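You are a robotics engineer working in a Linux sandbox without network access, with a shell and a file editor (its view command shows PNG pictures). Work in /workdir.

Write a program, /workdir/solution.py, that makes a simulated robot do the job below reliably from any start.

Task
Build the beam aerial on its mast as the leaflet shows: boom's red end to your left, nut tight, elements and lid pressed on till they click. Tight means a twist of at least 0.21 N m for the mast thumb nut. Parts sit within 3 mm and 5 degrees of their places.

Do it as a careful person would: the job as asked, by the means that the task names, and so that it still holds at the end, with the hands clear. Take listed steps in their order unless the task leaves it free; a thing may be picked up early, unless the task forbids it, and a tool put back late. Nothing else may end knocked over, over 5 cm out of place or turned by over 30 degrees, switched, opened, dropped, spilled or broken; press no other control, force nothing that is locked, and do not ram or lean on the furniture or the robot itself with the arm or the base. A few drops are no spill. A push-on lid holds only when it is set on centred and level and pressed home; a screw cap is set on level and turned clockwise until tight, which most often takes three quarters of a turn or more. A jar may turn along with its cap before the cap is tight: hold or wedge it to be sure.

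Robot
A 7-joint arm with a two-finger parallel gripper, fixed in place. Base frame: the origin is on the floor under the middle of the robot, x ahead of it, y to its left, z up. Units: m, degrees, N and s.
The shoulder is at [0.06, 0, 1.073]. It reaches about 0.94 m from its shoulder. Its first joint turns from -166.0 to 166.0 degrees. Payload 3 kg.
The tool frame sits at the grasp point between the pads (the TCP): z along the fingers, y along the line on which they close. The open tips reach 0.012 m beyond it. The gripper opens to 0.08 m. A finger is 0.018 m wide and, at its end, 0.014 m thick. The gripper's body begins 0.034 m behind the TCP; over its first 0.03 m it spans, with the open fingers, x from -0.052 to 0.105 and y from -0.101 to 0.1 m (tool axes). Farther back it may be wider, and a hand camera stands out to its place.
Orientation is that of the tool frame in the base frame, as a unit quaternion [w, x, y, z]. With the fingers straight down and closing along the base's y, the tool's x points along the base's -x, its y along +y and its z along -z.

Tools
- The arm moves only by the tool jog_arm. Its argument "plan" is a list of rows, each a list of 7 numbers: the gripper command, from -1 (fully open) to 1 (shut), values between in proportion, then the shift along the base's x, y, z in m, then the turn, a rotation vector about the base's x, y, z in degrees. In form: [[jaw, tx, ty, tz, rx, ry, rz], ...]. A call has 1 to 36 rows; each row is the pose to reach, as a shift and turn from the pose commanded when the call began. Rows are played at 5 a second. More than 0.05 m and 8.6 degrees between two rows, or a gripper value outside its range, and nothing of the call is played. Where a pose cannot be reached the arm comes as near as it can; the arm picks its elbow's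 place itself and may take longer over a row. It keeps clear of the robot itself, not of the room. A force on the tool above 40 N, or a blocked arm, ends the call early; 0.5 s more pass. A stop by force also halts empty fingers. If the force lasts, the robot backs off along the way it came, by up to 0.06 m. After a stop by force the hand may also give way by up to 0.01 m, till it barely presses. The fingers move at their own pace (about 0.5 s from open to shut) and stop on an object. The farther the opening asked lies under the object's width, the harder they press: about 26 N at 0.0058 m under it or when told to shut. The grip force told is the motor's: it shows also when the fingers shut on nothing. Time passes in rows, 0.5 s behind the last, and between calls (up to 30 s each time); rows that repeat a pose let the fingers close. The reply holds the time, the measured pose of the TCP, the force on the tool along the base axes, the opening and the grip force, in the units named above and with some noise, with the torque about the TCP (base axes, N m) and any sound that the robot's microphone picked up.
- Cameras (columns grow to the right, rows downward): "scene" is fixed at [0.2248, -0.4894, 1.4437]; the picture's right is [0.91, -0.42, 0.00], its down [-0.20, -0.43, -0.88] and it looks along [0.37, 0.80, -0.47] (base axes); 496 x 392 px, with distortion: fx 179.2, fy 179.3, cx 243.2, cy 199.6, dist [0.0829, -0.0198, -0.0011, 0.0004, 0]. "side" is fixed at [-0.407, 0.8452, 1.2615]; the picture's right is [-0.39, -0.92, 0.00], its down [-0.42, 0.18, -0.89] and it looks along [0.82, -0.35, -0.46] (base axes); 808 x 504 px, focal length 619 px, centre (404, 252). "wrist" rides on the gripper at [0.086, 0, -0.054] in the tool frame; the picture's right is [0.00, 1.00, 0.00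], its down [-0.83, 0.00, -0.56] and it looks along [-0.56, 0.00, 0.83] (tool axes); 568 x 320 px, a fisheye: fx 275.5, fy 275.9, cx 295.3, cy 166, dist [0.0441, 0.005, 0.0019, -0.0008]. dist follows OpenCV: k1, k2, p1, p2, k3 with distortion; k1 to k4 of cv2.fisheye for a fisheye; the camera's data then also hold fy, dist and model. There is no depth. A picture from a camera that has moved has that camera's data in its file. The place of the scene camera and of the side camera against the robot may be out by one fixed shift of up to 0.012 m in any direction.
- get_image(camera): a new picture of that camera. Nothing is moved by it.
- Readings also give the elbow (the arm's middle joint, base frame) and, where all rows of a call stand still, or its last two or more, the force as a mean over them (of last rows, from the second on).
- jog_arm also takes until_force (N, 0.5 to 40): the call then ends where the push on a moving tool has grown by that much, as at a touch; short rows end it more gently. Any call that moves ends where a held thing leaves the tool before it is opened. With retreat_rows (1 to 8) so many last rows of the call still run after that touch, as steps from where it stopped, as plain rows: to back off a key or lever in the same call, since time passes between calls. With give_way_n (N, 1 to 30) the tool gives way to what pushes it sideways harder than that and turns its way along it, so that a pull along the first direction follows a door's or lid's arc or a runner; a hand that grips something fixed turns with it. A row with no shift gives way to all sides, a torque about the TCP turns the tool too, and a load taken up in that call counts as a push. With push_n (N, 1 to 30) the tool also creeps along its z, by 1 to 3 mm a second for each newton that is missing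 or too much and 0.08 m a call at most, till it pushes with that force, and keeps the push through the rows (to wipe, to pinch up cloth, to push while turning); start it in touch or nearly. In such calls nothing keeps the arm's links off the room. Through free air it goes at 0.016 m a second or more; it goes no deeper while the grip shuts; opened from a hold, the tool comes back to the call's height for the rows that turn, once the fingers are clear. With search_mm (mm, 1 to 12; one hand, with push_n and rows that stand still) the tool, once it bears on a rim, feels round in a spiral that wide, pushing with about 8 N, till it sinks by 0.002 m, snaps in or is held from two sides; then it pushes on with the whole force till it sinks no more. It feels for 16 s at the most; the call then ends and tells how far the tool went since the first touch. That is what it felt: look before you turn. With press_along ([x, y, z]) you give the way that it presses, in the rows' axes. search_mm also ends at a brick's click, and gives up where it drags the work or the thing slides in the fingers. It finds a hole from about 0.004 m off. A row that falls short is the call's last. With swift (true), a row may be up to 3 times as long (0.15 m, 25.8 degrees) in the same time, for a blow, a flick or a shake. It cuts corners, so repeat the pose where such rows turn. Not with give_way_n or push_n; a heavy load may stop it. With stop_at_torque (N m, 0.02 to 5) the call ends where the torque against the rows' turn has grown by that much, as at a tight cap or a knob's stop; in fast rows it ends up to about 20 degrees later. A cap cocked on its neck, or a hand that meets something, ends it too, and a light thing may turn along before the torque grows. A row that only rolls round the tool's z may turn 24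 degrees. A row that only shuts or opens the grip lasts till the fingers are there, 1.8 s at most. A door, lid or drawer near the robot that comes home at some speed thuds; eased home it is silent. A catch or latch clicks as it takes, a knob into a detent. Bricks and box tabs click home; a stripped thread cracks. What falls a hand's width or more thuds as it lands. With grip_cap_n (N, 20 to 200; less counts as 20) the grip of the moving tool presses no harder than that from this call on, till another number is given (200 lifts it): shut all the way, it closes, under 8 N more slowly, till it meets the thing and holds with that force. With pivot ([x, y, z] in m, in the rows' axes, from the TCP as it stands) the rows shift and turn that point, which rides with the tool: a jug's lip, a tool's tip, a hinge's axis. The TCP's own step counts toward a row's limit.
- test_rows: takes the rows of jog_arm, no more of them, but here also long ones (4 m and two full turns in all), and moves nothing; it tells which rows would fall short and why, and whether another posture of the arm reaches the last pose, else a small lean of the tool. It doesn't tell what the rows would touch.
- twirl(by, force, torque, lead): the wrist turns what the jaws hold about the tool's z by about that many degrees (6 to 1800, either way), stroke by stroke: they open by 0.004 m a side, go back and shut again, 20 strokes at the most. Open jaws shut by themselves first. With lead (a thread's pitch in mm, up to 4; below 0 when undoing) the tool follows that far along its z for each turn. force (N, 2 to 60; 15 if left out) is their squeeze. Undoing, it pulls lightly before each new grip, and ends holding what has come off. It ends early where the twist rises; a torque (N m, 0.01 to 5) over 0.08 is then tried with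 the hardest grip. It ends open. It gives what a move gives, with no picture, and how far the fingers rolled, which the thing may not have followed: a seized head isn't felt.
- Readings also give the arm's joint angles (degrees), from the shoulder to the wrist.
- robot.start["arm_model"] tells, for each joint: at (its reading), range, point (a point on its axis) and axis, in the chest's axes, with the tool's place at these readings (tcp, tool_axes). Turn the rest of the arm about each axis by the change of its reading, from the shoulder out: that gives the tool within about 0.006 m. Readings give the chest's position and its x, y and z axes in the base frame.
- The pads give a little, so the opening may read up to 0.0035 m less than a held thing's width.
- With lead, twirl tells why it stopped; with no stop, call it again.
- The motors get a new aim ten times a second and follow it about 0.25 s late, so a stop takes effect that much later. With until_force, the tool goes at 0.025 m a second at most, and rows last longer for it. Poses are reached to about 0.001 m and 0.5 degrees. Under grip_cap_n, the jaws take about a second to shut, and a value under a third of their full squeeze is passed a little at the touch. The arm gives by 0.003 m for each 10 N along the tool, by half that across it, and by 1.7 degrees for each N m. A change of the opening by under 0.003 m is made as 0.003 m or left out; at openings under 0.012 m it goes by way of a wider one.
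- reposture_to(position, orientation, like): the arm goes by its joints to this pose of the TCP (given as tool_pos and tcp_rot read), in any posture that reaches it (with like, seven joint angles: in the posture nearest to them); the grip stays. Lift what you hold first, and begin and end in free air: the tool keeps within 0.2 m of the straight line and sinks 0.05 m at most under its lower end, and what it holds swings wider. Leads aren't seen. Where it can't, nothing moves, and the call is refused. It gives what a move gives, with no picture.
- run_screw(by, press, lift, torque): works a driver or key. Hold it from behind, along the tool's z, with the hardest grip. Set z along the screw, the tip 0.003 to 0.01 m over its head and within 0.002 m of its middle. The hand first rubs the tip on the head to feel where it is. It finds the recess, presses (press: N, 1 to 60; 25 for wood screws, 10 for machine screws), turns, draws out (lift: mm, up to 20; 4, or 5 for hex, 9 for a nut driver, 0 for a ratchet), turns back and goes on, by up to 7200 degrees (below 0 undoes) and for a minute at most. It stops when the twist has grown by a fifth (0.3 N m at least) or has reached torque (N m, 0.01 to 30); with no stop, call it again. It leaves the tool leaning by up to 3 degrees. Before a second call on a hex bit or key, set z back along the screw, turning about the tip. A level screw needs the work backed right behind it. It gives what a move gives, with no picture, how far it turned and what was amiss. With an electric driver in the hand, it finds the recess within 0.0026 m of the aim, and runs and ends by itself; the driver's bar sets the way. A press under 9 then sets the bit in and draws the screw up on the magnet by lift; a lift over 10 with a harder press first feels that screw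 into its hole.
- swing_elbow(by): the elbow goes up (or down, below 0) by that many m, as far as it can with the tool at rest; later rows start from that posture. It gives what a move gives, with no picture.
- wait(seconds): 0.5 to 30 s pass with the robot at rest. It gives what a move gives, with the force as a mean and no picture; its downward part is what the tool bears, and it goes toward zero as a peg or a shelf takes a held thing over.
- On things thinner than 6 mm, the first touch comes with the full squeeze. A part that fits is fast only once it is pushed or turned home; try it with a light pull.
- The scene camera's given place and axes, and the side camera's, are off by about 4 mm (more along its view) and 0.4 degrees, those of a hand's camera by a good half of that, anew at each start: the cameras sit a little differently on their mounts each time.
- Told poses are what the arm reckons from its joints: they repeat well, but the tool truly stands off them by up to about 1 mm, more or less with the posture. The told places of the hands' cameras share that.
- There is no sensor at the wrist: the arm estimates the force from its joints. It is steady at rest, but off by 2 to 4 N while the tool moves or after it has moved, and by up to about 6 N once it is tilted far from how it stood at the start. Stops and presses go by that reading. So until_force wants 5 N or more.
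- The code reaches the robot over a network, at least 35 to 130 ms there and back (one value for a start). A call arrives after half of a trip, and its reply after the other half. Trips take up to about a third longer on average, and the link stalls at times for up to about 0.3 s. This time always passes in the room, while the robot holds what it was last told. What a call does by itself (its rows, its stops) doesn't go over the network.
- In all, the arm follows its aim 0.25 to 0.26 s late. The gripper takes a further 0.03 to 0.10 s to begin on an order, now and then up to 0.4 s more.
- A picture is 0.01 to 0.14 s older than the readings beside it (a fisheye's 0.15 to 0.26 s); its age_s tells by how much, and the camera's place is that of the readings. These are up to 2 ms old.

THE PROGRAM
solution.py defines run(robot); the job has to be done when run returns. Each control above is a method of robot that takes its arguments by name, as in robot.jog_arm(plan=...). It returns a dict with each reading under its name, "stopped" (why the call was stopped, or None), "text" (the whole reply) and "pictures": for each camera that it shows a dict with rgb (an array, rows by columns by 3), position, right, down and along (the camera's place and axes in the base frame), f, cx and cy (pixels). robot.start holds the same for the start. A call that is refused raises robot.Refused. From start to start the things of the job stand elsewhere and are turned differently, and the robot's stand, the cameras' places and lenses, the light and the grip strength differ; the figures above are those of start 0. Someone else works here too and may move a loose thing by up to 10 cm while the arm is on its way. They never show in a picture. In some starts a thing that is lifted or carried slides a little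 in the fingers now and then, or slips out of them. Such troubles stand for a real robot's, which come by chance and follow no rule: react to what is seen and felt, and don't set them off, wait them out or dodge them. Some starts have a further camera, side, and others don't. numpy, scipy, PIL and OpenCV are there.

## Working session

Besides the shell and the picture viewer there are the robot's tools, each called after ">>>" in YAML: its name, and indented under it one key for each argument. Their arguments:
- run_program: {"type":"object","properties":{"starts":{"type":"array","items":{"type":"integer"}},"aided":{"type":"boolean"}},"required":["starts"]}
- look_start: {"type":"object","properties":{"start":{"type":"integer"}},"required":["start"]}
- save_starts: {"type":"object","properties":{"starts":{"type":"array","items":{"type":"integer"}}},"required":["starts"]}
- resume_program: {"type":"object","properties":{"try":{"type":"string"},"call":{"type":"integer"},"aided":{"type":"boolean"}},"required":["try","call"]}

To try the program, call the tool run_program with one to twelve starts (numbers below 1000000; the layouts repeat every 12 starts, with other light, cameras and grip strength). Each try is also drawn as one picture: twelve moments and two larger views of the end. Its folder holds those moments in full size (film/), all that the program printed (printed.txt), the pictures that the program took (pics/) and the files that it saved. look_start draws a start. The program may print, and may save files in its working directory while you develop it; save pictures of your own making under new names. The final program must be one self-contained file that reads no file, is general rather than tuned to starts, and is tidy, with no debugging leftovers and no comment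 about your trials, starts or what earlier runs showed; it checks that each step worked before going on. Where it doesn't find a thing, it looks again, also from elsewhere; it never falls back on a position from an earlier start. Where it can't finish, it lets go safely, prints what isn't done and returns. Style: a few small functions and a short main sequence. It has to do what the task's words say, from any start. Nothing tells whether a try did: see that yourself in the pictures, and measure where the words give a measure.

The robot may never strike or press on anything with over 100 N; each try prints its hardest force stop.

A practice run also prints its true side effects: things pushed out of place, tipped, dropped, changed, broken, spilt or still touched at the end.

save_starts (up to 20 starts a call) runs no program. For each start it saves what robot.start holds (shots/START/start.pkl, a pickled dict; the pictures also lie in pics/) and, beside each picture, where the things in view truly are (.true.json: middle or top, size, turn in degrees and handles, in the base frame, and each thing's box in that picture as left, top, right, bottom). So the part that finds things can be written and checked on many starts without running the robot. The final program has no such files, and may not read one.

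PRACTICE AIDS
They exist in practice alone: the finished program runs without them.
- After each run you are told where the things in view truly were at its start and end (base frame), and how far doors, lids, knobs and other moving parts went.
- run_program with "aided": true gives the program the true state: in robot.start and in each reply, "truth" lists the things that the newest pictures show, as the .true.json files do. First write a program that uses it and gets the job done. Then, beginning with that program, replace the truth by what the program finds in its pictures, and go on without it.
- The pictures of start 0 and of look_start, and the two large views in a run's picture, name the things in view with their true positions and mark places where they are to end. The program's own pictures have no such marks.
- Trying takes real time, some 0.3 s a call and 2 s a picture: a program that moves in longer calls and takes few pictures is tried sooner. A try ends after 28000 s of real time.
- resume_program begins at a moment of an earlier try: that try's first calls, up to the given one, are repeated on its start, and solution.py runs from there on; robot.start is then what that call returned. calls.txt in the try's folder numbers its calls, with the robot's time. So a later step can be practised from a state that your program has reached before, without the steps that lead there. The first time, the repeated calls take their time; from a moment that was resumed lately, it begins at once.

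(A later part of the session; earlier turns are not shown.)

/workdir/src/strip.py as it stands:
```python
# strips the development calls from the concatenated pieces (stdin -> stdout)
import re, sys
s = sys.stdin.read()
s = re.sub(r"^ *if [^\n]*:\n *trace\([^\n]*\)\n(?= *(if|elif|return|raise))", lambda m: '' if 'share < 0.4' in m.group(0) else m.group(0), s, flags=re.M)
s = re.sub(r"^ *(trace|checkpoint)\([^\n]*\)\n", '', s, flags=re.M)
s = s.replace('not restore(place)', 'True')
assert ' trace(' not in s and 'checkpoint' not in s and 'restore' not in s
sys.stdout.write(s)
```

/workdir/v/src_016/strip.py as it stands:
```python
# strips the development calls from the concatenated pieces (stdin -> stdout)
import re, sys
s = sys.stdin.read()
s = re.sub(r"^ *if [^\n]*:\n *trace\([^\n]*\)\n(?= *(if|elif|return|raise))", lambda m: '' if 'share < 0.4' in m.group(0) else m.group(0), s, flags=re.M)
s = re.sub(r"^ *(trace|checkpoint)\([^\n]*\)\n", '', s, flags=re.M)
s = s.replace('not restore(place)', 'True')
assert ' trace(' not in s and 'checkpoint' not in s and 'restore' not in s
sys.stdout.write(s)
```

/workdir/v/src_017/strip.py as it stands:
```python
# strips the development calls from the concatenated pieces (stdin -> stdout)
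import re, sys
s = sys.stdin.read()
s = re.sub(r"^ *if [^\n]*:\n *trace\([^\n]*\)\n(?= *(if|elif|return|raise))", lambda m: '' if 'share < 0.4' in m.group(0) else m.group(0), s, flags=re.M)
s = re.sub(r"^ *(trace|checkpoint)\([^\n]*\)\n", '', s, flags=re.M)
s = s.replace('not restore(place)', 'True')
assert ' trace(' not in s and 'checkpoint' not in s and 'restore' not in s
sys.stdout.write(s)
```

```bash
cd /workdir && ls && wc -l src/*.py && cat build.sh
```

```text
__pycache__
build.sh
pics
resume.sh
runs
shots
solution.py
src
start0
v
  215 src/10_geometry.py
  119 src/20_pictures.py
  126 src/30_models.py
  104 src/40_fit.py
  101 src/45_find.py
   95 src/50_arm.py
  161 src/55_plan.py
  130 src/57_moves.py
  164 src/60_look.py
  184 src/70_job.py
   39 src/dev_tail.py
   17 src/dimmodels.py
   54 src/dims2.py
   34 src/exp_base.py
   86 src/fitdims.py
   38 src/geo.py
   55 src/lab.py
   23 src/replay.py
   11 src/sheet.py
    8 src/strip.py
   18 src/x_survey.py
 1782 total
#!/bin/bash
# build.sh [final] [extra files]: concatenates src/NN_*.py into solution.py; without "final" the recorder is appended
cd /workdir
if [ "$1" = final ]; then cat src/[0-9][0-9]_*.py | python3 src/strip.py > solution.py; else cat src/[0-9][0-9]_*.py "$@" src/dev_tail.py > solution.py; fi
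python3 -m py_compile solution.py && wc -l solution.py
```

```bash
cd /workdir && cat src/10_geometry.py src/20_pictures.py src/30_models.py
```

```text
"""Build the beam aerial on its mast: boom, thumb nut, eight elements, dipole lid.

Every thing is a small model of boxes and cylinders. The models are fitted to the
edges in the hand camera's pictures, and the same models serve to plan grips and
moves that keep clear of everything else.
"""
import collections
import contextlib
import functools
import itertools
from dataclasses import dataclass

import cv2
import numpy as np
from scipy import ndimage
from scipy.spatial import cKDTree
from scipy.spatial.transform import Rotation

MM = 0.001
TABLE = 0.74
UP = np.array([0.0, 0.0, 1.0])


class Trouble(Exception):
    """A step did not go as planned."""


# ---------------------------------------------------------------- poses

def pose(place=(0, 0, 0), axes=np.eye(3)):
    result = np.eye(4)
    result[:3, :3], result[:3, 3] = axes, place
    return result


def shift(x=0.0, y=0.0, z=0.0):
    return pose((x, y, z))


def turn(axis, degrees):
    i, j = {'x': (1, 2), 'y': (2, 0), 'z': (0, 1)}[axis]
    result = np.eye(4)
    result[i, i] = result[j, j] = np.cos(np.radians(degrees))
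    result[j, i] = np.sin(np.radians(degrees))
    result[i, j] = -result[j, i]
    return result


def inverse(frame):
    return pose(-frame[:3, 3] @ frame[:3, :3], frame[:3, :3].T)


def apply(frame, points):
    return np.asarray(points) @ frame[:3, :3].T + frame[:3, 3]


def twist(step):
    """The pose for a shift and a rotation vector (radians)."""
    return pose(step[:3], Rotation.from_rotvec(step[3:]).as_matrix())


def unit(vectors):
    return vectors / (np.linalg.norm(vectors, axis=-1, keepdims=True) + 1e-12)


def wrap(degrees):
    return (degrees + 180) % 360 - 180


def heading(vector):
    return np.degrees(np.arctan2(vector[1], vector[0]))


def gap(a, b):
    """Distance (m) and angle (degrees) between two poses."""
    cosine = (np.trace(a[:3, :3].T @ b[:3, :3]) - 1) / 2
    return np.linalg.norm(a[:3, 3] - b[:3, 3]), np.degrees(np.arccos(np.clip(cosine, -1, 1)))


# ---------------------------------------------------------------- shapes

@dataclass
class Solid:
    """A box, or a cylinder along its own z. Unless drawn, its edges are not looked for."""
    is_round: bool
    frame: np.ndarray
    half: np.ndarray
    paint: str
    drawn: bool = True


def box(x, y, z, paint, frame=np.eye(4), drawn=True):
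    """A box from its extents in mm; a single number stands for plus and minus that much."""
    ends = np.array([(-e, e) if np.isscalar(e) else sorted(e) for e in (x, y, z)]) * MM
    return Solid(False, frame @ pose(ends.mean(1)), (ends[:, 1] - ends[:, 0]) / 2, paint, drawn)


def bar(start, end, radius, paint, drawn=True):
    """A cylinder between two points, in mm."""
    start, end = np.array(start) * MM, np.array(end) * MM
    z = unit(end - start)
    x = unit(np.cross(z, np.eye(3)[np.argmin(abs(z))]))
    half = np.array([radius * MM, radius * MM, np.linalg.norm(end - start) / 2])
    return Solid(True, pose((start + end) / 2, np.array([x, np.cross(z, x), z]).T), half, paint, drawn)


def post(radius, low, high, paint, x=0, y=0, drawn=True):
    return bar((x, y, low), (x, y, high), radius, paint, drawn)


def spread(half, step):
    """Evenly spaced numbers within plus and minus half, ends included."""
    return np.linspace(-half, half, int(np.ceil(2 * half / step)) + 1)


def scattered(points, count):
    """So many of the points, as far apart as they can be."""
    chosen, distances = [0], np.inf
    while len(chosen) < count:
        distances = np.minimum(distances, np.linalg.norm(points - points[chosen[-1]], axis=1))
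        chosen.append(distances.argmax())
    return points[chosen]


class Shape:
    def __init__(self, solids, step=2 * MM):
        self.solids, self.step = solids, step
        self.is_round = np.array([s.is_round for s in solids])
        self.axes = np.array([s.frame[:3, :3] for s in solids])
        self.centres = np.array([s.frame[:3, 3] for s in solids])
        self.half = np.array([s.half for s in solids])
        self.patches = [apply(s.frame, self._skin(s, 2 * step)) for s in solids]
        self.skin = np.vstack(self.patches)
        self.middle, self.extent = (self.skin.min(0) + self.skin.max(0)) / 2, np.ptp(self.skin, axis=0) / 2
        self.radius = np.linalg.norm(self.skin - self.middle, axis=1).max()
        edges = [(apply(s.frame, at), *(v @ s.frame[:3, :3].T for v in vectors), np.full(len(at), i))
                 for i, s in enumerate(solids) if s.drawn for at, *vectors in self._edges(s, step)]
        self.edges = [np.concatenate(column) for column in zip(*edges)]

    @staticmethod
    def _skin(solid, step):
        """Points on the surface."""
        x, y, z = (spread(h, step) for h in solid.half)
        grid = np.stack(np.meshgrid(x, y, z), -1).reshape(-1, 3)
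        grid = grid[(abs(grid) > solid.half - 1e-9).any(1)]
        if solid.is_round:
            grid[:, :2] = unit(grid[:, :2]) * abs(grid[:, :2]).max(1, keepdims=True)
        return grid

    @staticmethod
    def _edges(solid, step):
        """Points on the sharp edges, with the edge's direction and the normals of its two faces."""
        eye = np.eye(3)
        if solid.is_round:
            angles = np.linspace(0, 2 * np.pi, max(8, int(2 * np.pi * solid.half[0] / step)), endpoint=False)
            out = np.stack([np.cos(angles), np.sin(angles), 0 * angles], 1)
            for side in (-1, 1):
                cap = 0 * out + side * eye[2]
                yield out * solid.half[0] + cap * solid.half[2], np.cross(eye[2], out), cap, out
            return
        for k, a, b in itertools.product(range(3), (-1, 1), (-1, 1)):
            along = spread(solid.half[k], step)
            along = (along[1:, None] + along[:-1, None]) / 2 * eye[k]
            first, second = 0 * along + a * eye[k - 1], 0 * along + b * eye[k - 2]
            yield along + (first + second) * solid.half, 0 * along + eye[k], first, second

    def local(self, points):
        return np.matmul(points[None] - self.centres[:, None], self.axes)

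    def distance(self, points):
        """Signed distance of each point from the shape."""
        local = self.local(points)
        local[self.is_round, :, 0] = np.hypot(local[self.is_round, :, 0], local[self.is_round, :, 1])
        local[self.is_round, :, 1] = 0
        over = abs(local) - self.half[:, None]
        return (np.linalg.norm(np.maximum(over, 0), axis=2) + np.minimum(over.max(2), 0)).min(0)

    def nearest(self, points, most=20 * MM):
        """The distance to the nearest of the points, up to so much."""
        return self.distance(points[(abs(points - self.middle) < self.extent + most).all(1)]).min(initial=most)

    def hides(self, eye, points, grow):
        """Whether the shape, grown by that much, stands between the eye and each point."""
        start = self.local(eye[None])
        ray = self.local(points) - start + 1e-12
        half = np.maximum(self.half + grow, 1e-5)[:, None]
        one, other = (-half - start) / ray, (half - start) / ray
        enter, leave = np.minimum(one, other).max(2), np.maximum(one, other).min(2)
        a, b = (ray[..., :2] ** 2).sum(2), (ray[..., :2] * start[..., :2]).sum(2)
        square = b * b - a * ((start[..., :2] ** 2).sum(2) - half[..., 0] ** 2)
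        root = np.sqrt(np.maximum(square, 0))
        enter = np.where(self.is_round[:, None], np.maximum(enter, (-b - root) / a), enter)
        leave = np.where(self.is_round[:, None], np.minimum(leave, (-b + root) / a), leave)
        return (np.maximum(enter, 0) < np.minimum(leave, 1)).any(0)

    def outline(self, eye):
        """The edges seen from the eye: points, directions, outward normals, solids, and whether each is a crease."""
        at, along, first, second, owner = self.edges
        faces = [((eye - at) * normal).sum(1) > 0 for normal in (first, second)]
        rows = [(at, along, first + second, owner, faces[0] & faces[1], faces[0] | faces[1])]
        for i in np.flatnonzero([s.is_round and s.drawn for s in self.solids]):
            radius, _, half = self.half[i]
            seen_from = (eye - self.centres[i]) @ self.axes[i]
            reach = np.hypot(*seen_from[:2])
            z = spread(half, self.step)
            z = (z[1:, None] + z[:-1, None]) / 2 * self.axes[i][:, 2]
            for side in (-1, 1) if reach > radius else ():
                angle = np.arctan2(seen_from[1], seen_from[0]) + side * np.arccos(radius / reach)
                out = self.axes[i] @ (np.cos(angle), np.sin(angle), 0)
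                rows.append((self.centres[i] + z + radius * out, 0 * z + self.axes[i][:, 2], 0 * z + out,
                             np.full(len(z), i), np.zeros(len(z), bool), np.ones(len(z), bool)))
        *columns, facing = (np.concatenate(column) for column in zip(*rows))
        columns = [column[facing] for column in columns]
        free = ~self.hides(eye, columns[0] + 0.1 * MM * columns[2], -0.02 * MM)
        return [column[free] for column in columns]


# ---------------------------------------------------------------- pictures

# Each colour as log(red/green), log(blue/green) and the mean logarithm, then how far each of them may stray.
PAINTS = {'black': (-0.07, 0.0, 3.6, 0.12, 0.15, 0.75), 'metal': (-0.04, -0.01, 5.3, 0.09, 0.1, 0.75),
          'paper': (-0.03, -0.06, 5.2, 0.07, 0.07, 0.7), 'white': (-0.06, -0.04, 5.2, 0.08, 0.09, 0.75),
          'grey': (-0.11, 0.04, 4.8, 0.07, 0.08, 0.6), 'red': (0.9, -0.1, 4.3, 0.42, 0.25, 1.3),
          'orange': (0.49, -0.68, 4.3, 0.18, 0.35, 1.3), 'yellow': (0.08, -1.2, 4.5, 0.14, 0.42, 1.3),
          'green': (-0.67, -0.58, 4.1, 0.34, 0.22, 1.3), 'blue': (-0.44, 0.6, 4.4, 0.26, 0.2, 1.3),
          'purple': (0.3, 0.6, 4.4, 0.16, 0.34, 1.3), 'brass': (0.09, -0.62, 4.7, 0.14, 0.27, 1.0),
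          'green mat': (-0.41, -0.15, 4.8, 0.13, 0.11, 0.9), 'tan mat': (0.04, -0.21, 4.9, 0.11, 0.1, 0.9),
          'blue mat': (-0.38, 0.27, 4.8, 0.13, 0.13, 0.9)}
MATS = {'green mat': -0.53, 'tan mat': 0.0, 'blue mat': 0.53}
MAT_WIDTH, BENCH_FRONT = 0.53, -0.31


def likeness(tones, paint):
    """From 0 to 1, how much these tones look like the paint."""
    colour, stray = np.array(PAINTS[paint], np.float32).reshape(2, 3)
    return 1 / (1 + (((tones - colour) / stray) ** 2).sum(-1) ** 3)


class View:
    """One picture with its camera; a hand camera's comes with its mount and with the fingers that stand in it."""

    def __init__(self, picture, mount=np.eye(4), cast=0.0, blockers=()):
        self.told = pose(picture['position'], np.array([picture[k] for k in ('right', 'down', 'along')]).T)
        self.frame, self.blockers, self.likes = self.told @ mount, blockers, {}
        self.focal = np.array([picture['f'], picture.get('fy', picture['f'])])
        self.centre = np.array([picture['cx'], picture['cy']])
        self.is_fisheye = picture.get('model') == 'fisheye'
        self.bend = np.array(picture.get('dist', (0, 0)))[:4 if self.is_fisheye else 2]
        self.rgb = picture['rgb'].astype(np.float32)
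        logs = np.log(cv2.GaussianBlur(self.rgb, (0, 0), 0.7) + 8)
        self.tones = np.dstack([logs[..., 0] - logs[..., 1], logs[..., 2] - logs[..., 1], logs.mean(2)]) - np.float32(cast)
        pixels = np.dstack(np.meshgrid(*map(np.arange, self.rgb.shape[1::-1])))
        self.open = self.inside(pixels, 2).astype(np.float32) * (1 - self.cover(blockers, 15))

    @property
    def eye(self):
        return self.frame[:3, 3]

    def edges(self):
        """For each of eight slants, how clear an edge runs that way at each pixel."""
        dx, dy = (cv2.Sobel(self.rgb, -1, *order) / (self.rgb.mean(2, keepdims=True) + 40) for order in ((1, 0), (0, 1)))
        steps = (np.linalg.norm(dy * np.cos(a) - dx * np.sin(a), axis=2) for a in np.arange(8) * np.pi / 8)
        return [cv2.GaussianBlur(np.float32(step - 0.2).clip(0, 1), (0, 0), 1.2) for step in steps]

    def project(self, points):
        local = (points - self.eye) @ self.frame[:3, :3]
        aside = np.linalg.norm(local[..., :2], axis=-1, keepdims=True) + 1e-12
        angle = np.arctan2(aside, local[..., 2:])
        radius = angle if self.is_fisheye else np.tan(np.minimum(angle, 1.1))
        bent = radius * (1 + sum(k * radius ** (2 * i + 2) for i, k in enumerate(self.bend)))
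        return local[..., :2] / aside * bent * self.focal + self.centre

    def inside(self, pixels, border=6):
        size = np.array(self.rgb.shape[1::-1])
        in_circle = np.linalg.norm(pixels - self.centre, axis=-1) < 1.1 * self.focal[0]
        return ((pixels >= border) & (pixels < size - border)).all(-1) & (in_circle | (not self.is_fisheye))

    def like(self, paint):
        if paint not in self.likes:
            self.likes[paint] = likeness(self.tones, paint)
        return self.likes[paint]

    def cover(self, items, margin):
        """1 where these shapes stand in the picture, widened by the margin (pixels); else 0."""
        mask = np.zeros(self.rgb.shape[:2], np.uint8)
        for shape, frame in items:
            for patch in shape.patches:
                cv2.fillConvexPoly(mask, cv2.convexHull(self.project(apply(frame, patch)).round().astype(np.int32)), 1)
        return cv2.dilate(mask, np.ones((2 * margin + 1,) * 2, np.uint8))


def sample(image, pixels):
    """The image's values at a table of pixels (rows by columns by 2)."""
    return cv2.remap(image, pixels.astype(np.float32), None, cv2.INTER_LINEAR, borderMode=cv2.BORDER_REPLICATE)


def grid(xs, ys, z):
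    x, y = np.meshgrid(xs, ys)
    return np.stack([x, y, 0 * x + z], -1)


def locate_bench(views):
    """The bench's frame from its three mats: x to the right, y to the back, origin amid the tan mat.

    Also tells how clearly the worst of the three showed, from 0 to 1.
    """
    cell, count = 0.01, 261
    span = (np.arange(count) - count // 2) * cell
    points = grid(span, span, TABLE)
    maps, weights = 0.0, 1e-3
    for view in views:
        pixels = view.project(points)
        tones = sample(view.tones, pixels)
        weight = view.inside(pixels)[..., None] * view.focal[0] / 200 / ((points - view.eye) ** 2).sum(2, keepdims=True)
        like = np.dstack([np.exp(-((tones[..., :2] - PAINTS[mat][:2]) ** 2).sum(2) / 0.03) for mat in MATS])
        maps, weights = maps + weight * like * (tones[..., 2:] > 4.4), weights + weight
    maps = (maps / weights).astype(np.float32)
    best = (-np.inf,)
    for yaw in range(-180, 180, 2):
        level = grid(span, span, 0)
        turned = sample(maps, apply(turn('z', yaw), level)[..., :2] / cell + count // 2)
        strips = cv2.blur(turned, (round(MAT_WIDTH / cell), 25))

        def strip(mat, x, y):
            return np.roll(strips[..., mat], (-round(y / cell), -round(x / cell)), (0, 1))

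        own = [strip(i, x, BENCH_FRONT + 0.125) for i, x in enumerate(MATS.values())]
        beyond = [strip(i, x, BENCH_FRONT - 0.125) for i, x in enumerate(MATS.values())]
        score = sum(own) + own[1] - sum(beyond)
        spot = np.unravel_index(score.argmax(), score.shape)
        if score[spot] > best[0]:
            best = score[spot], turn('z', yaw) @ shift(*level[spot][:2], TABLE), min(o[spot] for o in own)
    return best[1:]


# ---------------------------------------------------------------- models (mm)

SIDES = (-1, 1)


def legs(length, paint):
    return [box(length, (s * 7.9, s * 12.3), (0, 11.2), paint) for s in SIDES]


def element_shape(paint, length):
    """A saddle that straddles the boom (which runs along x), with its rod and its peg."""
    rod = bar((0, -length / 2, 18.8), (0, length / 2, 18.8), 1.8, 'brass')
    return Shape([box(9.8, 12.3, (11.2, 24.4), paint), *legs(9.8, paint), rod, post(2.2, 3, 11.3, None, drawn=False)])


def dipole_shape():
    bend = [(9 * np.cos(a), 48.7 + 9 * np.sin(a)) for a in np.linspace(0, np.pi, 5)]
    solids = [box(15.8, 18.9, (11.2, 24.9), 'black'), box(13, 16.1, (24.9, 31.4), 'black'), *legs(15.8, 'black')]
    for s in SIDES:
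        solids += [post(1.9, 31.4, 33.6, None, y=8 * s), bar((9 * s, -48.7, 18.7), (9 * s, 48.7, 18.7), 1.8, 'brass')]
        solids += [bar((a[0], s * a[1], 18.7), (b[0], s * b[1], 18.7), 1.8, 'brass', drawn=False)
                   for a, b in zip(bend, bend[1:])]
    return Shape(solids)


def mast_shape():
    walls = [box(16, (s * 8.5, s * 13), (59.3, 71), 'black') for s in SIDES]
    return Shape([post(36, 0, 5.2, 'black'), post(9.8, 5.2, 51, None), box(16, 13, (51, 59.3), 'black'),
                  *walls, post(2.7, 59.3, 85.8, None)])


@functools.cache
def finger_shape(face):
    """In the tool frame, with the pads that many mm from the middle."""
    pads = [box(9, (s * face, s * (face + 14)), (-8, 12), None) for s in SIDES]
    return Shape(pads + [box(10, (s * (face + 3), s * (face + out)), span, None)
                         for s in SIDES for out, span in ((19, (-14, -7)), (26, (-34, -14)))], step=10 * MM)


def fingers(opening):
    return finger_shape(round(opening / 2 / MM, 1))


PALM = Shape([box(24, 102, (-46, -34), None), box(32, 102, (-130, -46), None), box((-52, -29), 17, (-84, -44), None),
              box((0, 70), (-95, 0), (-155, -110), None), post(48, -270, -105, None),
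              box(15, 14, 12, None, shift(0.0915, 0, -0.066) @ turn('y', -34)), bar((85, 0, -72), (30, 0, -93), 8, None)],
             step=15 * MM)
HOLES = {'white': -178, 'black': -132, 'red': -86, 'orange': -42, 'yellow': 42, 'green': 88, 'blue': 134, 'purple': 180}
ROD_LENGTHS = {'white': 124, 'red': 106, 'orange': 103, 'yellow': 100, 'green': 97, 'blue': 94, 'purple': 91}


def boom_shape():
    """x runs from the red end through the hole for the mast's stud."""
    holes = [post(3.3 if x == 0 else 2.6, -0.01, 14.71, None, x=x) for x in (0, *HOLES.values())]
    return Shape([box((-194, 194.3), 7.6, (0, 14.7), 'metal'), box((-203.8, -194), 7.7, (0, 14.7), 'red'), *holes])


def nut_shape():
    return Shape([post(13.6, 3.7, 13.7, 'black'), post(7.8, 0, 3.7, 'black'), post(3.3, -0.01, 13.71, None)])


def lid_shape():
    return Shape([box(15.8, 18.8, (0, 12.6), 'grey'), box(13.7, 16.7, (-0.01, 1), None)])


def leaflet_shape():
    """The sheet leans back on its stand; seen from the front, the strip behind its foot has the colour of paper."""
    return Shape([box(210, (0, 2), (0, 297), None, turn('x', -28)), box(205, (3, 40), (0, 1), 'paper', drawn=False),
                  box(190, (40, 170), (0, 1), None, drawn=False)], step=5 * MM)


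def colour_probes(shape, rest, count=18):
    """For each paint: points within the resting shape, which must show it, and points beside it, which must not."""
    rng, probes = np.random.default_rng(0), {}
    for paint in dict.fromkeys(s.paint for s in shape.solids if s.paint):
        within = np.vstack([apply(s.frame, rng.uniform(-1, 1, (int(1e5 * np.prod(np.sort(s.half)[1:]) ** 0.75), 3))
                                  * np.maximum(s.half * (0.8 if s.is_round else 1) - 2 * MM, 0))
                            for s in shape.solids if s.paint == paint])
        if paint == 'brass':
            within = within[Shape([s for s in shape.solids if s.paint != paint]).distance(within) > 5 * MM]
        within = apply(rest, rng.permutation(within)[:300])
        beside = np.tile(within, (8, 1)) + rng.normal(0, 16 * MM, (8 * len(within), 3)) * (1, 1, 0)
        beside = beside[abs(shape.distance(apply(inverse(rest), beside)) - 7 * MM) < 3 * MM]
        probes[paint] = scattered(within, count), scattered(beside, count)
    return probes


class Thing:
    """A model, the ways it can lie on the table, its seat on its host, and its pose (None while it is not found).

    Tries are the tool's poses with which the hand has gone for it so far.
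    """

    def __init__(self, name, shape, rolls=(), symmetry=180, host=None, seat=(0, 0, 0), sink=0):
        self.name, self.shape, self.symmetry = name, shape, symmetry
        self.host, self.offset, self.sink = host, pose(np.array(seat) * MM), sink * MM
        turns = [np.eye(4)] + [turn(*roll) for roll in rolls]
        self.rests = [shift(z=-apply(t, shape.skin)[:, 2].min()) @ t for t in turns]
        self.probes = [colour_probes(shape, rest) for rest in self.rests]
        self.pose, self.is_loose = None, host is not None
        self.times_moved, self.tries = 0, []

    @property
    def seat(self):
        """Where it will be, or is, in the aerial."""
        return self.host.seat @ self.offset if self.is_loose else self.pose

    @property
    def rest(self):
        """The number of the way it lies."""
        return int(np.argmax([rest[2, :3] @ self.pose[2, :3] for rest in self.rests]))


def make_things():
    """All that has a model; the parts stand in the leaflet's order."""
    tumbles = ('y', 90), ('y', 180)
    mast = Thing('mast', mast_shape())
    boom = Thing('boom', boom_shape(), [('x', 90)], 360, mast, (0, 0, 59.7))
    nut = Thing('nut', nut_shape(), tumbles, 0, boom, (0, 0, 15), sink=1)
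    elements = {paint: Thing(paint, dipole_shape() if paint == 'black' else element_shape(paint, ROD_LENGTHS[paint]),
                             tumbles, 180, boom, (x, 0, 4.3), sink=11) for paint, x in HOLES.items()}
    lid = Thing('lid', lid_shape(), [*tumbles, ('x', 90)], 180, elements['black'], (0, 0, 25.5))
    things = mast, Thing('leaflet', leaflet_shape(), symmetry=360), boom, nut, *elements.values(), lid
    return {thing.name: thing for thing in things}
```

```bash
cd /workdir && cat src/40_fit.py src/45_find.py src/50_arm.py
```

```text
# ---------------------------------------------------------------- fitting models to edges

FLAT = np.array([20 * MM, 20 * MM, 1e-6, 1e-6, 1e-6, 0.3])


def seen_outline(view, shape, frame, blockers):
    """The shape's outline in its own frame, as far as the view shows it."""
    outline = shape.outline(apply(inverse(frame), view.eye))
    points = apply(frame, outline[0])
    shown = view.inside(view.project(points))
    for other, where in (*blockers, *view.blockers):
        if shown.any() and not (other is shape):
            back = inverse(where)
            shown[shown] = ~other.hides(apply(back, view.eye), apply(back, points[shown]), 0)
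    return [column[shown] for column in outline]


def match_edges(view, frame, outline, reach):
    """For each outline point: its place, how its pixel follows it, the way to the picture's edge, and a weight."""
    at, along, out, _, crease = outline
    points = apply(frame, at)
    pixels = view.project(points)
    slopes = np.stack([view.project(points + 1e-5 * axis) - pixels for axis in np.eye(3)], 2) / 1e-5
    tangent = unit(np.einsum('nij,nj->ni', slopes, along @ frame[:3, :3].T))
    normal = tangent[:, ::-1] * (1, -1)
    steps = np.arange(-reach - 1.5, reach + 1.6, 0.5)
    line = pixels[:, None] + steps[:, None] * normal[:, None]
    profile = sum(sample(view.rgb, line + k * tangent[:, None]) for k in (-1, 0, 1)) / 3
    contrast = np.linalg.norm(profile[:, 4:] - profile[:, :-4], axis=2) / (profile[:, 2:-2].mean(2) + 40)
    peak, steps = contrast[:, 1:-1], steps[3:-3]
    merit = np.minimum(peak, 0.3 + 0.1 * peak) * (peak >= contrast[:, 2:]) * (peak > contrast[:, :-2])
    best = np.arange(len(at)), (merit * np.exp(-1.4 * (steps / reach) ** 2)).argmax(1)
    light = profile ** 2.2
    rise = np.log(np.linalg.norm(light[:, 4:] - light[:, :-4], axis=2) + 1)
    before, middle, after = (rise[best[0], best[1] + k] for k in range(3))
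    fine = np.clip((after - before) / np.maximum(2 * middle - before - after, 0.02) / 4, -0.9, 0.9)
    weight = np.clip((peak[best] - 0.05) / 0.25, 0, 1) * (merit[best] > 0) * np.where(crease, 0.4, 1)
    return points, np.einsum('ni,nij->nj', normal, slopes), steps[best[1]] + fine, weight


def normal_equations(view, frame, outline, reach):
    """For a step of the thing (about its origin, base axes) and one of the camera (its own axes)."""
    points, slopes, offsets, weights = match_edges(view, frame, outline, reach)
    axes = view.frame[:3, :3]
    rows = np.hstack([slopes, np.cross(points - frame[:3, 3], slopes),
                      -slopes @ axes, -np.cross(points - view.eye, slopes) @ axes, offsets[:, None]])
    return rows.T @ (rows * (weights / (1 + (offsets / (0.35 * reach)) ** 2))[:, None])


def nudged(frame, step):
    return pose(frame[:3, 3] + step[:3], twist(step)[:3, :3] @ frame[:3, :3])


def fit(shape, frame, views, blockers=(), freedom=FLAT, axes=np.eye(3), reach=6):
    """The pose that lays the shape's outline on the pictures' edges; freedom (in those axes) holds it near the given one."""
    total, both = np.zeros(6), np.kron(np.eye(2), axes)
    stiffness = both @ np.diag(4 / np.square(freedom)) @ both.T
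    for i, reach in enumerate(np.round(2 * np.geomspace(reach, 1.5, 8)) / 2):
        now = nudged(frame, total)
        if i % 4 == 0:
            outlines = [(view, seen_outline(view, shape, now, blockers)) for view in views]
        sums = sum((normal_equations(view, now, o, reach) for view, o in outlines if len(o[0])), np.zeros((13, 13)))
        total += np.linalg.solve(sums[:6, :6] + stiffness, sums[:6, 12] - stiffness @ total)
    return nudged(frame, total)


def scan(shape, frame, view, blockers, axes):
    """The two poses nearby that meet most edges: shifted along the first two axes, turned about the third."""
    at, along, *_ = seen_outline(view, shape, frame, blockers)
    if not len(at):
        return []
    points, middle = apply(frame, at), apply(frame, shape.middle)
    tangent = view.project(apply(frame, at + 1e-4 * along)) - view.project(points)
    slants = np.round(np.arctan2(tangent[:, 1], tangent[:, 0]) * 8 / np.pi).astype(int) % 8
    shifts, found = grid(*[spread(12 * MM, 1.5 * MM)] * 2, 0).reshape(-1, 3) @ axes.T, []
    for angle in spread(min(0.2, 12 * MM / shape.radius), 2 * MM / shape.radius):
        turned = pose(middle) @ twist(np.r_[0, 0, 0, angle * axes[:, 2]]) @ pose(-middle)
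        pixels = view.project(apply(turned, points) + shifts[:, None])
        scores = sum(sample(view.edges[slant], pixels[:, slants == slant]).sum(1) for slant in set(slants))
        found.append((scores.max(), pose(shifts[scores.argmax()]) @ turned @ frame))
    return [start for _, start in sorted(found, key=lambda start: -start[0])[:2]]


def calibrate(things, views):
    """The hand camera's true place against the told one, from the same things seen from many places."""
    mount = inverse(views[0].told) @ views[0].frame
    blockers = [(thing.shape, thing.pose) for thing in things]
    outlines = [[seen_outline(view, thing.shape, thing.pose, blockers) for view in views] for thing in things]
    for reach in (5, 4, 3, 3, 2, 2, 1.5, 1.5):
        size = 6 * len(things) + 7
        sums = np.diag(np.r_[np.tile(1 / FLAT ** 2, len(things)), [1e5] * 3, [1e4] * 3, 0])
        for i, thing in enumerate(things):
            own = np.ix_(*[np.r_[6 * i:6 * i + 6, size - 7:size]] * 2)
            for view, outline in zip(views, outlines[i]):
                sums[own] += normal_equations(view, thing.pose, outline, reach) if len(outline[0]) else 0
        *steps, camera = np.linalg.solve(sums[:-1, :-1], sums[:-1, -1]).reshape(-1, 6)
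        mount = mount @ twist(camera)
        for thing, step in zip(things, steps):
            thing.pose = nudged(thing.pose, step)
        for view in views:
            view.frame = view.told @ mount
    return mount


# ---------------------------------------------------------------- finding things

CELL = 3 * MM


def edge_support(shape, frame, views, blockers=()):
    """The share of the outline that lies on edges in the pictures, and how many points of it they show."""
    hits = count = 0.0
    for view in views:
        outline = seen_outline(view, shape, frame, blockers)
        if len(outline[0]):
            _, _, offsets, weights = match_edges(view, frame, outline, 3)
            hits += (weights * np.exp(-offsets ** 2 / 1.5)).sum()
            count += np.where(outline[4], 0.4, 1).sum()
    return hits / max(count, 1), count


class ColourField:
    """How much each cell above a part of the bench looks like a paint, in the views where no known thing hides it."""

    def __init__(self, views, frame, half_x, half_y, known):
        self.views, self.frame, self.pixels, self.layers = views, frame, {}, {}
        self.open = [view.open * (1 - view.cover(known, 1)) for view in views]
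        self.xs, self.ys = (CELL * np.arange(-(h // CELL), h // CELL + 1) for h in (half_x, half_y))
        self.pad = 80

    def layer(self, paint, level):
        if level not in self.pixels:
            points = apply(self.frame, grid(self.xs, self.ys, level * CELL))
            self.pixels[level] = [view.project(points).astype(np.float32) for view in self.views]
        if (paint, level) not in self.layers:
            weights = [sample(mask, pixels) for mask, pixels in zip(self.open, self.pixels[level])]
            likes = [sample(view.like(paint), pixels) for view, pixels in zip(self.views, self.pixels[level])]
            mean = sum(w * like for w, like in zip(weights, likes)) / (sum(weights) + 0.2)
            self.layers[paint, level] = np.pad(mean, self.pad)
        return self.layers[paint, level]

    def mean(self, paint, points):
        """For each cell, the mean over the points, taken as offsets from it."""
        total = np.zeros((len(self.ys), len(self.xs)), np.float32)
        for x, y, level in (points / CELL).round().astype(int):
            total += self.layer(paint, level)[self.pad + y:, self.pad + x:][:len(self.ys), :len(self.xs)]
        return total / len(points)

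    def guesses(self, thing, rest, probes):
        """The four most likely poses of the thing lying that way, each with its score."""
        best = best_yaw = 0.0
        full = thing.symmetry if abs(rest[2, 2]) > 0.9 else 360
        for yaw in np.arange(0, max(full, 1), np.degrees(1.5 * CELL / thing.shape.radius)):
            score, *more = (self.mean(paint, apply(turn('z', yaw), within)) - self.mean(paint, apply(turn('z', yaw), beside))
                            for paint, (within, beside) in probes.items())
            score = score * (0.6 + 0.5 * more[0]) if more else score
            best, best_yaw = np.maximum(best, score), np.where(score > best, yaw, best_yaw)
        for _ in range(4):
            y, x = np.unravel_index(best.argmax(), best.shape)
            yield best[y, x], self.frame @ shift(self.xs[x], self.ys[y]) @ turn('z', best_yaw[y, x]) @ rest
            cv2.circle(best, (int(x), int(y)), 10, 0, -1)


def find(thing, field, others):
    """The thing's best pose in the field, with a merit from 0 to 1."""
    guesses = sorted((g for way in zip(thing.rests, thing.probes) for g in field.guesses(thing, *way)), key=lambda g: -g[0])
    results = []
    for score, frame in guesses:
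        if score > max(0.12, 0.55 * guesses[0][0]):
            frame = fit(thing.shape, frame, field.views, others, reach=24 if thing.name == 'leaflet' else 6)
            middle = apply(frame, thing.shape.middle)
            if all(shape.distance(apply(inverse(where), middle[None]))[0] > 5 * MM for shape, where in others):
                share, count = edge_support(thing.shape, frame, field.views, others)
                share *= np.interp(frame[2, 2], (-1, 0, 1), (0.85, 0.96, 1)) * count / (count + 20)
                results.append((share * min(1, 0.4 + score), (share - 0.4) * count, middle, frame))
    if not results:
        return 0.0, None
    merit, _, place, _ = max(results, key=lambda result: result[0])
    return merit, max((r for r in results if r[0] > 0.8 * merit and np.linalg.norm(r[2] - place) < 0.02), key=lambda r: r[1])[3]


def survey_heights(views, bench, items):
    """Points on all that stands about and has no model: whatever space no view has looked through to a bare mat."""
    step, top = 5 * MM, 0.11
    xs, ys = np.arange(-0.56, 0.56, step), np.arange(BENCH_FRONT - 0.2, 0.45, step)
    floor = grid(xs, ys, 0)
    levels = np.arange(0, top, step)
    free = np.zeros((len(levels), *floor.shape[:2]), bool)
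    for view in views:
        pixels = view.project(apply(bench, floor))
        known = sample(view.cover(items, 5).astype(np.float32), pixels) > 0.5
        bare = sum(sample(view.like(mat), pixels) * (abs(xs - x) < MAT_WIDTH / 2 + 0.04) for mat, x in MATS.items()) > 0.3
        clear = (bare | known | (floor[..., 1] < BENCH_FRONT + 0.03)) & (sample(view.open, pixels) > 0.5)
        clear = cv2.morphologyEx(clear.astype(np.uint8), cv2.MORPH_OPEN, np.ones((3, 3), np.uint8))
        eye = apply(inverse(bench), view.eye)
        for i, z in enumerate(levels[levels < eye[2] - 0.05]):
            through = eye[:2] + (floor[..., :2] - eye[:2]) * eye[2] / (eye[2] - z)
            free[i] |= cv2.remap(clear, ((through - (xs[0], ys[0])) / step).astype(np.float32), None, cv2.INTER_NEAREST) > 0
    solid = ~np.logical_or.accumulate(free) & (floor[..., 1] > BENCH_FRONT + 0.03)
    solid &= cv2.morphologyEx(solid[0].astype(np.uint8), cv2.MORPH_OPEN, np.ones((2, 2), np.uint8)) > 0
    solid = ndimage.binary_dilation(solid & (abs(xs) < 0.5) & (floor[..., 1] < 0.25), np.ones((1, 3, 3)))[1::2, ::2, ::2]
    level, row, column = 2 * np.array(np.nonzero(solid & ~ndimage.binary_erosion(solid)))
    return apply(bench, np.c_[xs[column], ys[row], levels[level] + 2 * step])


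# ---------------------------------------------------------------- the arm

SHOULDER = np.array([0.06, 0.0, 1.073])
UPPER_ARM, FOREARM, FOREARM_DIP = 0.3266, 0.3928, np.radians(12.1)
DOWN = pose(axes=np.diag([-1.0, 1.0, -1.0]))
CAMERA = shift(0.086, 0, -0.054) @ turn('y', -34.2)
STILL = (0,) * 6


def attitude(yaw, tilt):
    """The tool with its camera looking along that heading; a tilt above 0 raises the camera."""
    return turn('z', yaw) @ DOWN @ turn('y', tilt)


def posture(tool):
    """With the elbow up: the wrist's place, the last joint's angle, and the slack (below 0: out of reach)."""
    x, y, z, place = tool[:3].T
    flange = place - 0.2069 * z - SHOULDER
    crank = unit(flange * (1, 1, 0))
    for _ in range(4):
        span = flange - 0.088 * crank
        reach, ahead = np.linalg.norm(span), unit(span * (1, 1, 0))
        corner = np.arccos(min(1, (FOREARM ** 2 + reach ** 2 - UPPER_ARM ** 2) / (2 * FOREARM * reach)))
        pitch = np.arcsin(span[2] / reach) - corner - FOREARM_DIP
        forearm, back = ahead * np.cos(pitch) + UP * np.sin(pitch), UP * np.cos(pitch) - ahead * np.sin(pitch)
        crank = forearm + max(0, 0.2 + back @ z) * back
        crank = unit(crank - (crank @ z) * z)
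    roll = wrap(np.degrees(np.arctan2(crank @ y, -crank @ x)) + 45) - 45
    bend = np.degrees(np.arctan2(-back @ z, forearm @ z))
    sway = np.degrees(np.arcsin(abs(ahead[0] * z[1] - ahead[1] * z[0])))
    ease = np.interp(bend - 0.3 * sway, (-44, -24, -6, 32), (-1, 0, 0.1, 2))
    slack = min((0.714 - reach) / 0.045, (reach - 0.26) / 0.04, ease, (156 - abs(roll + 45)) / 20)
    return SHOULDER + span, roll, slack


def within_reach(tool):
    """The pose, drawn in towards the shoulder as far as the arm needs."""
    inward = 0.01 * unit((SHOULDER - tool[:3, 3]) * (1, 1, 0))
    return next((p for p in (pose(i * inward) @ tool for i in range(25)) if posture(p)[2] > 0.15), tool)


def between(start, end, step, angle):
    """Poses along a straight move, turning the way round that the last joint can go."""
    (wrist_a, roll_a, _), (wrist_b, roll_b, _) = posture(start), posture(end)
    yaw = wrap(heading(wrist_b - SHOULDER) - heading(wrist_a - SHOULDER)) - (roll_b - roll_a)
    plain = heading(end[:3, 1]) - heading(start[:3, 1])
    yaw += wrap(plain - yaw)
    lean = Rotation.from_matrix((inverse(start) @ turn('z', -yaw) @ end)[:3, :3]).as_rotvec()
    way = end[:3, 3] - start[:3, 3]
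    count = int(np.ceil(max(np.linalg.norm(way) / step, (abs(yaw) + np.degrees(np.linalg.norm(lean))) / angle, 1)))
    return [pose(start[:3, 3] + f * way, (turn('z', f * yaw) @ start @ twist([0, 0, 0, *(f * lean)]))[:3, :3])
            for f in np.arange(1, count + 1) / count]


class Arm:
    """The robot's controls, with the tool's last pose and the opening that the jaws are told."""

    def __init__(self, robot):
        self.robot, self.opening, self.clicks = robot, 0.08, 0
        self.note(robot.start)

    def note(self, reply):
        self.reply, self.stopped = reply, reply.get('stopped')
        self.tool = pose(reply['tool_pos'], Rotation.from_quat(np.roll(reply['tcp_rot'], -1)).as_matrix())
        self.clicks += any(sound in reply.get('heard', '') for sound in ('snap', 'click'))

    def jog(self, *steps, **options):
        jaw = float(np.clip(1 - self.opening / 0.04, -1, 1))
        self.note(self.robot.jog_arm(plan=[[jaw, *map(float, step)] for step in steps], **options))
        if 'left the tool' in (self.stopped or ''):
            raise Trouble('the part slipped out of the fingers')

    def move(self, *goals, step=0.04, **options):
        """Go through these poses in straight lines; tells whether nothing stopped the arm."""
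        path = [self.tool]
        for goal in goals:
            path += between(path[-1], goal, step, 7)
        while len(path) > 1:
            count = next((i for i, p in enumerate(path) if i > 36 or gap(p, self.tool)[1] > 150), len(path))
            self.jog(*((*(p[:3, 3] - self.tool[:3, 3]),
                        *Rotation.from_matrix(p[:3, :3] @ self.tool[:3, :3].T).as_rotvec(degrees=True))
                       for p in path[1:count]), **options)
            if self.stopped:
                return False
            path = path[count - 1:]
        return True

    def set_jaws(self, opening):
        self.opening = opening
        self.jog(STILL, STILL)

    def settle(self):
        self.note(self.robot.wait(seconds=0.5))
```

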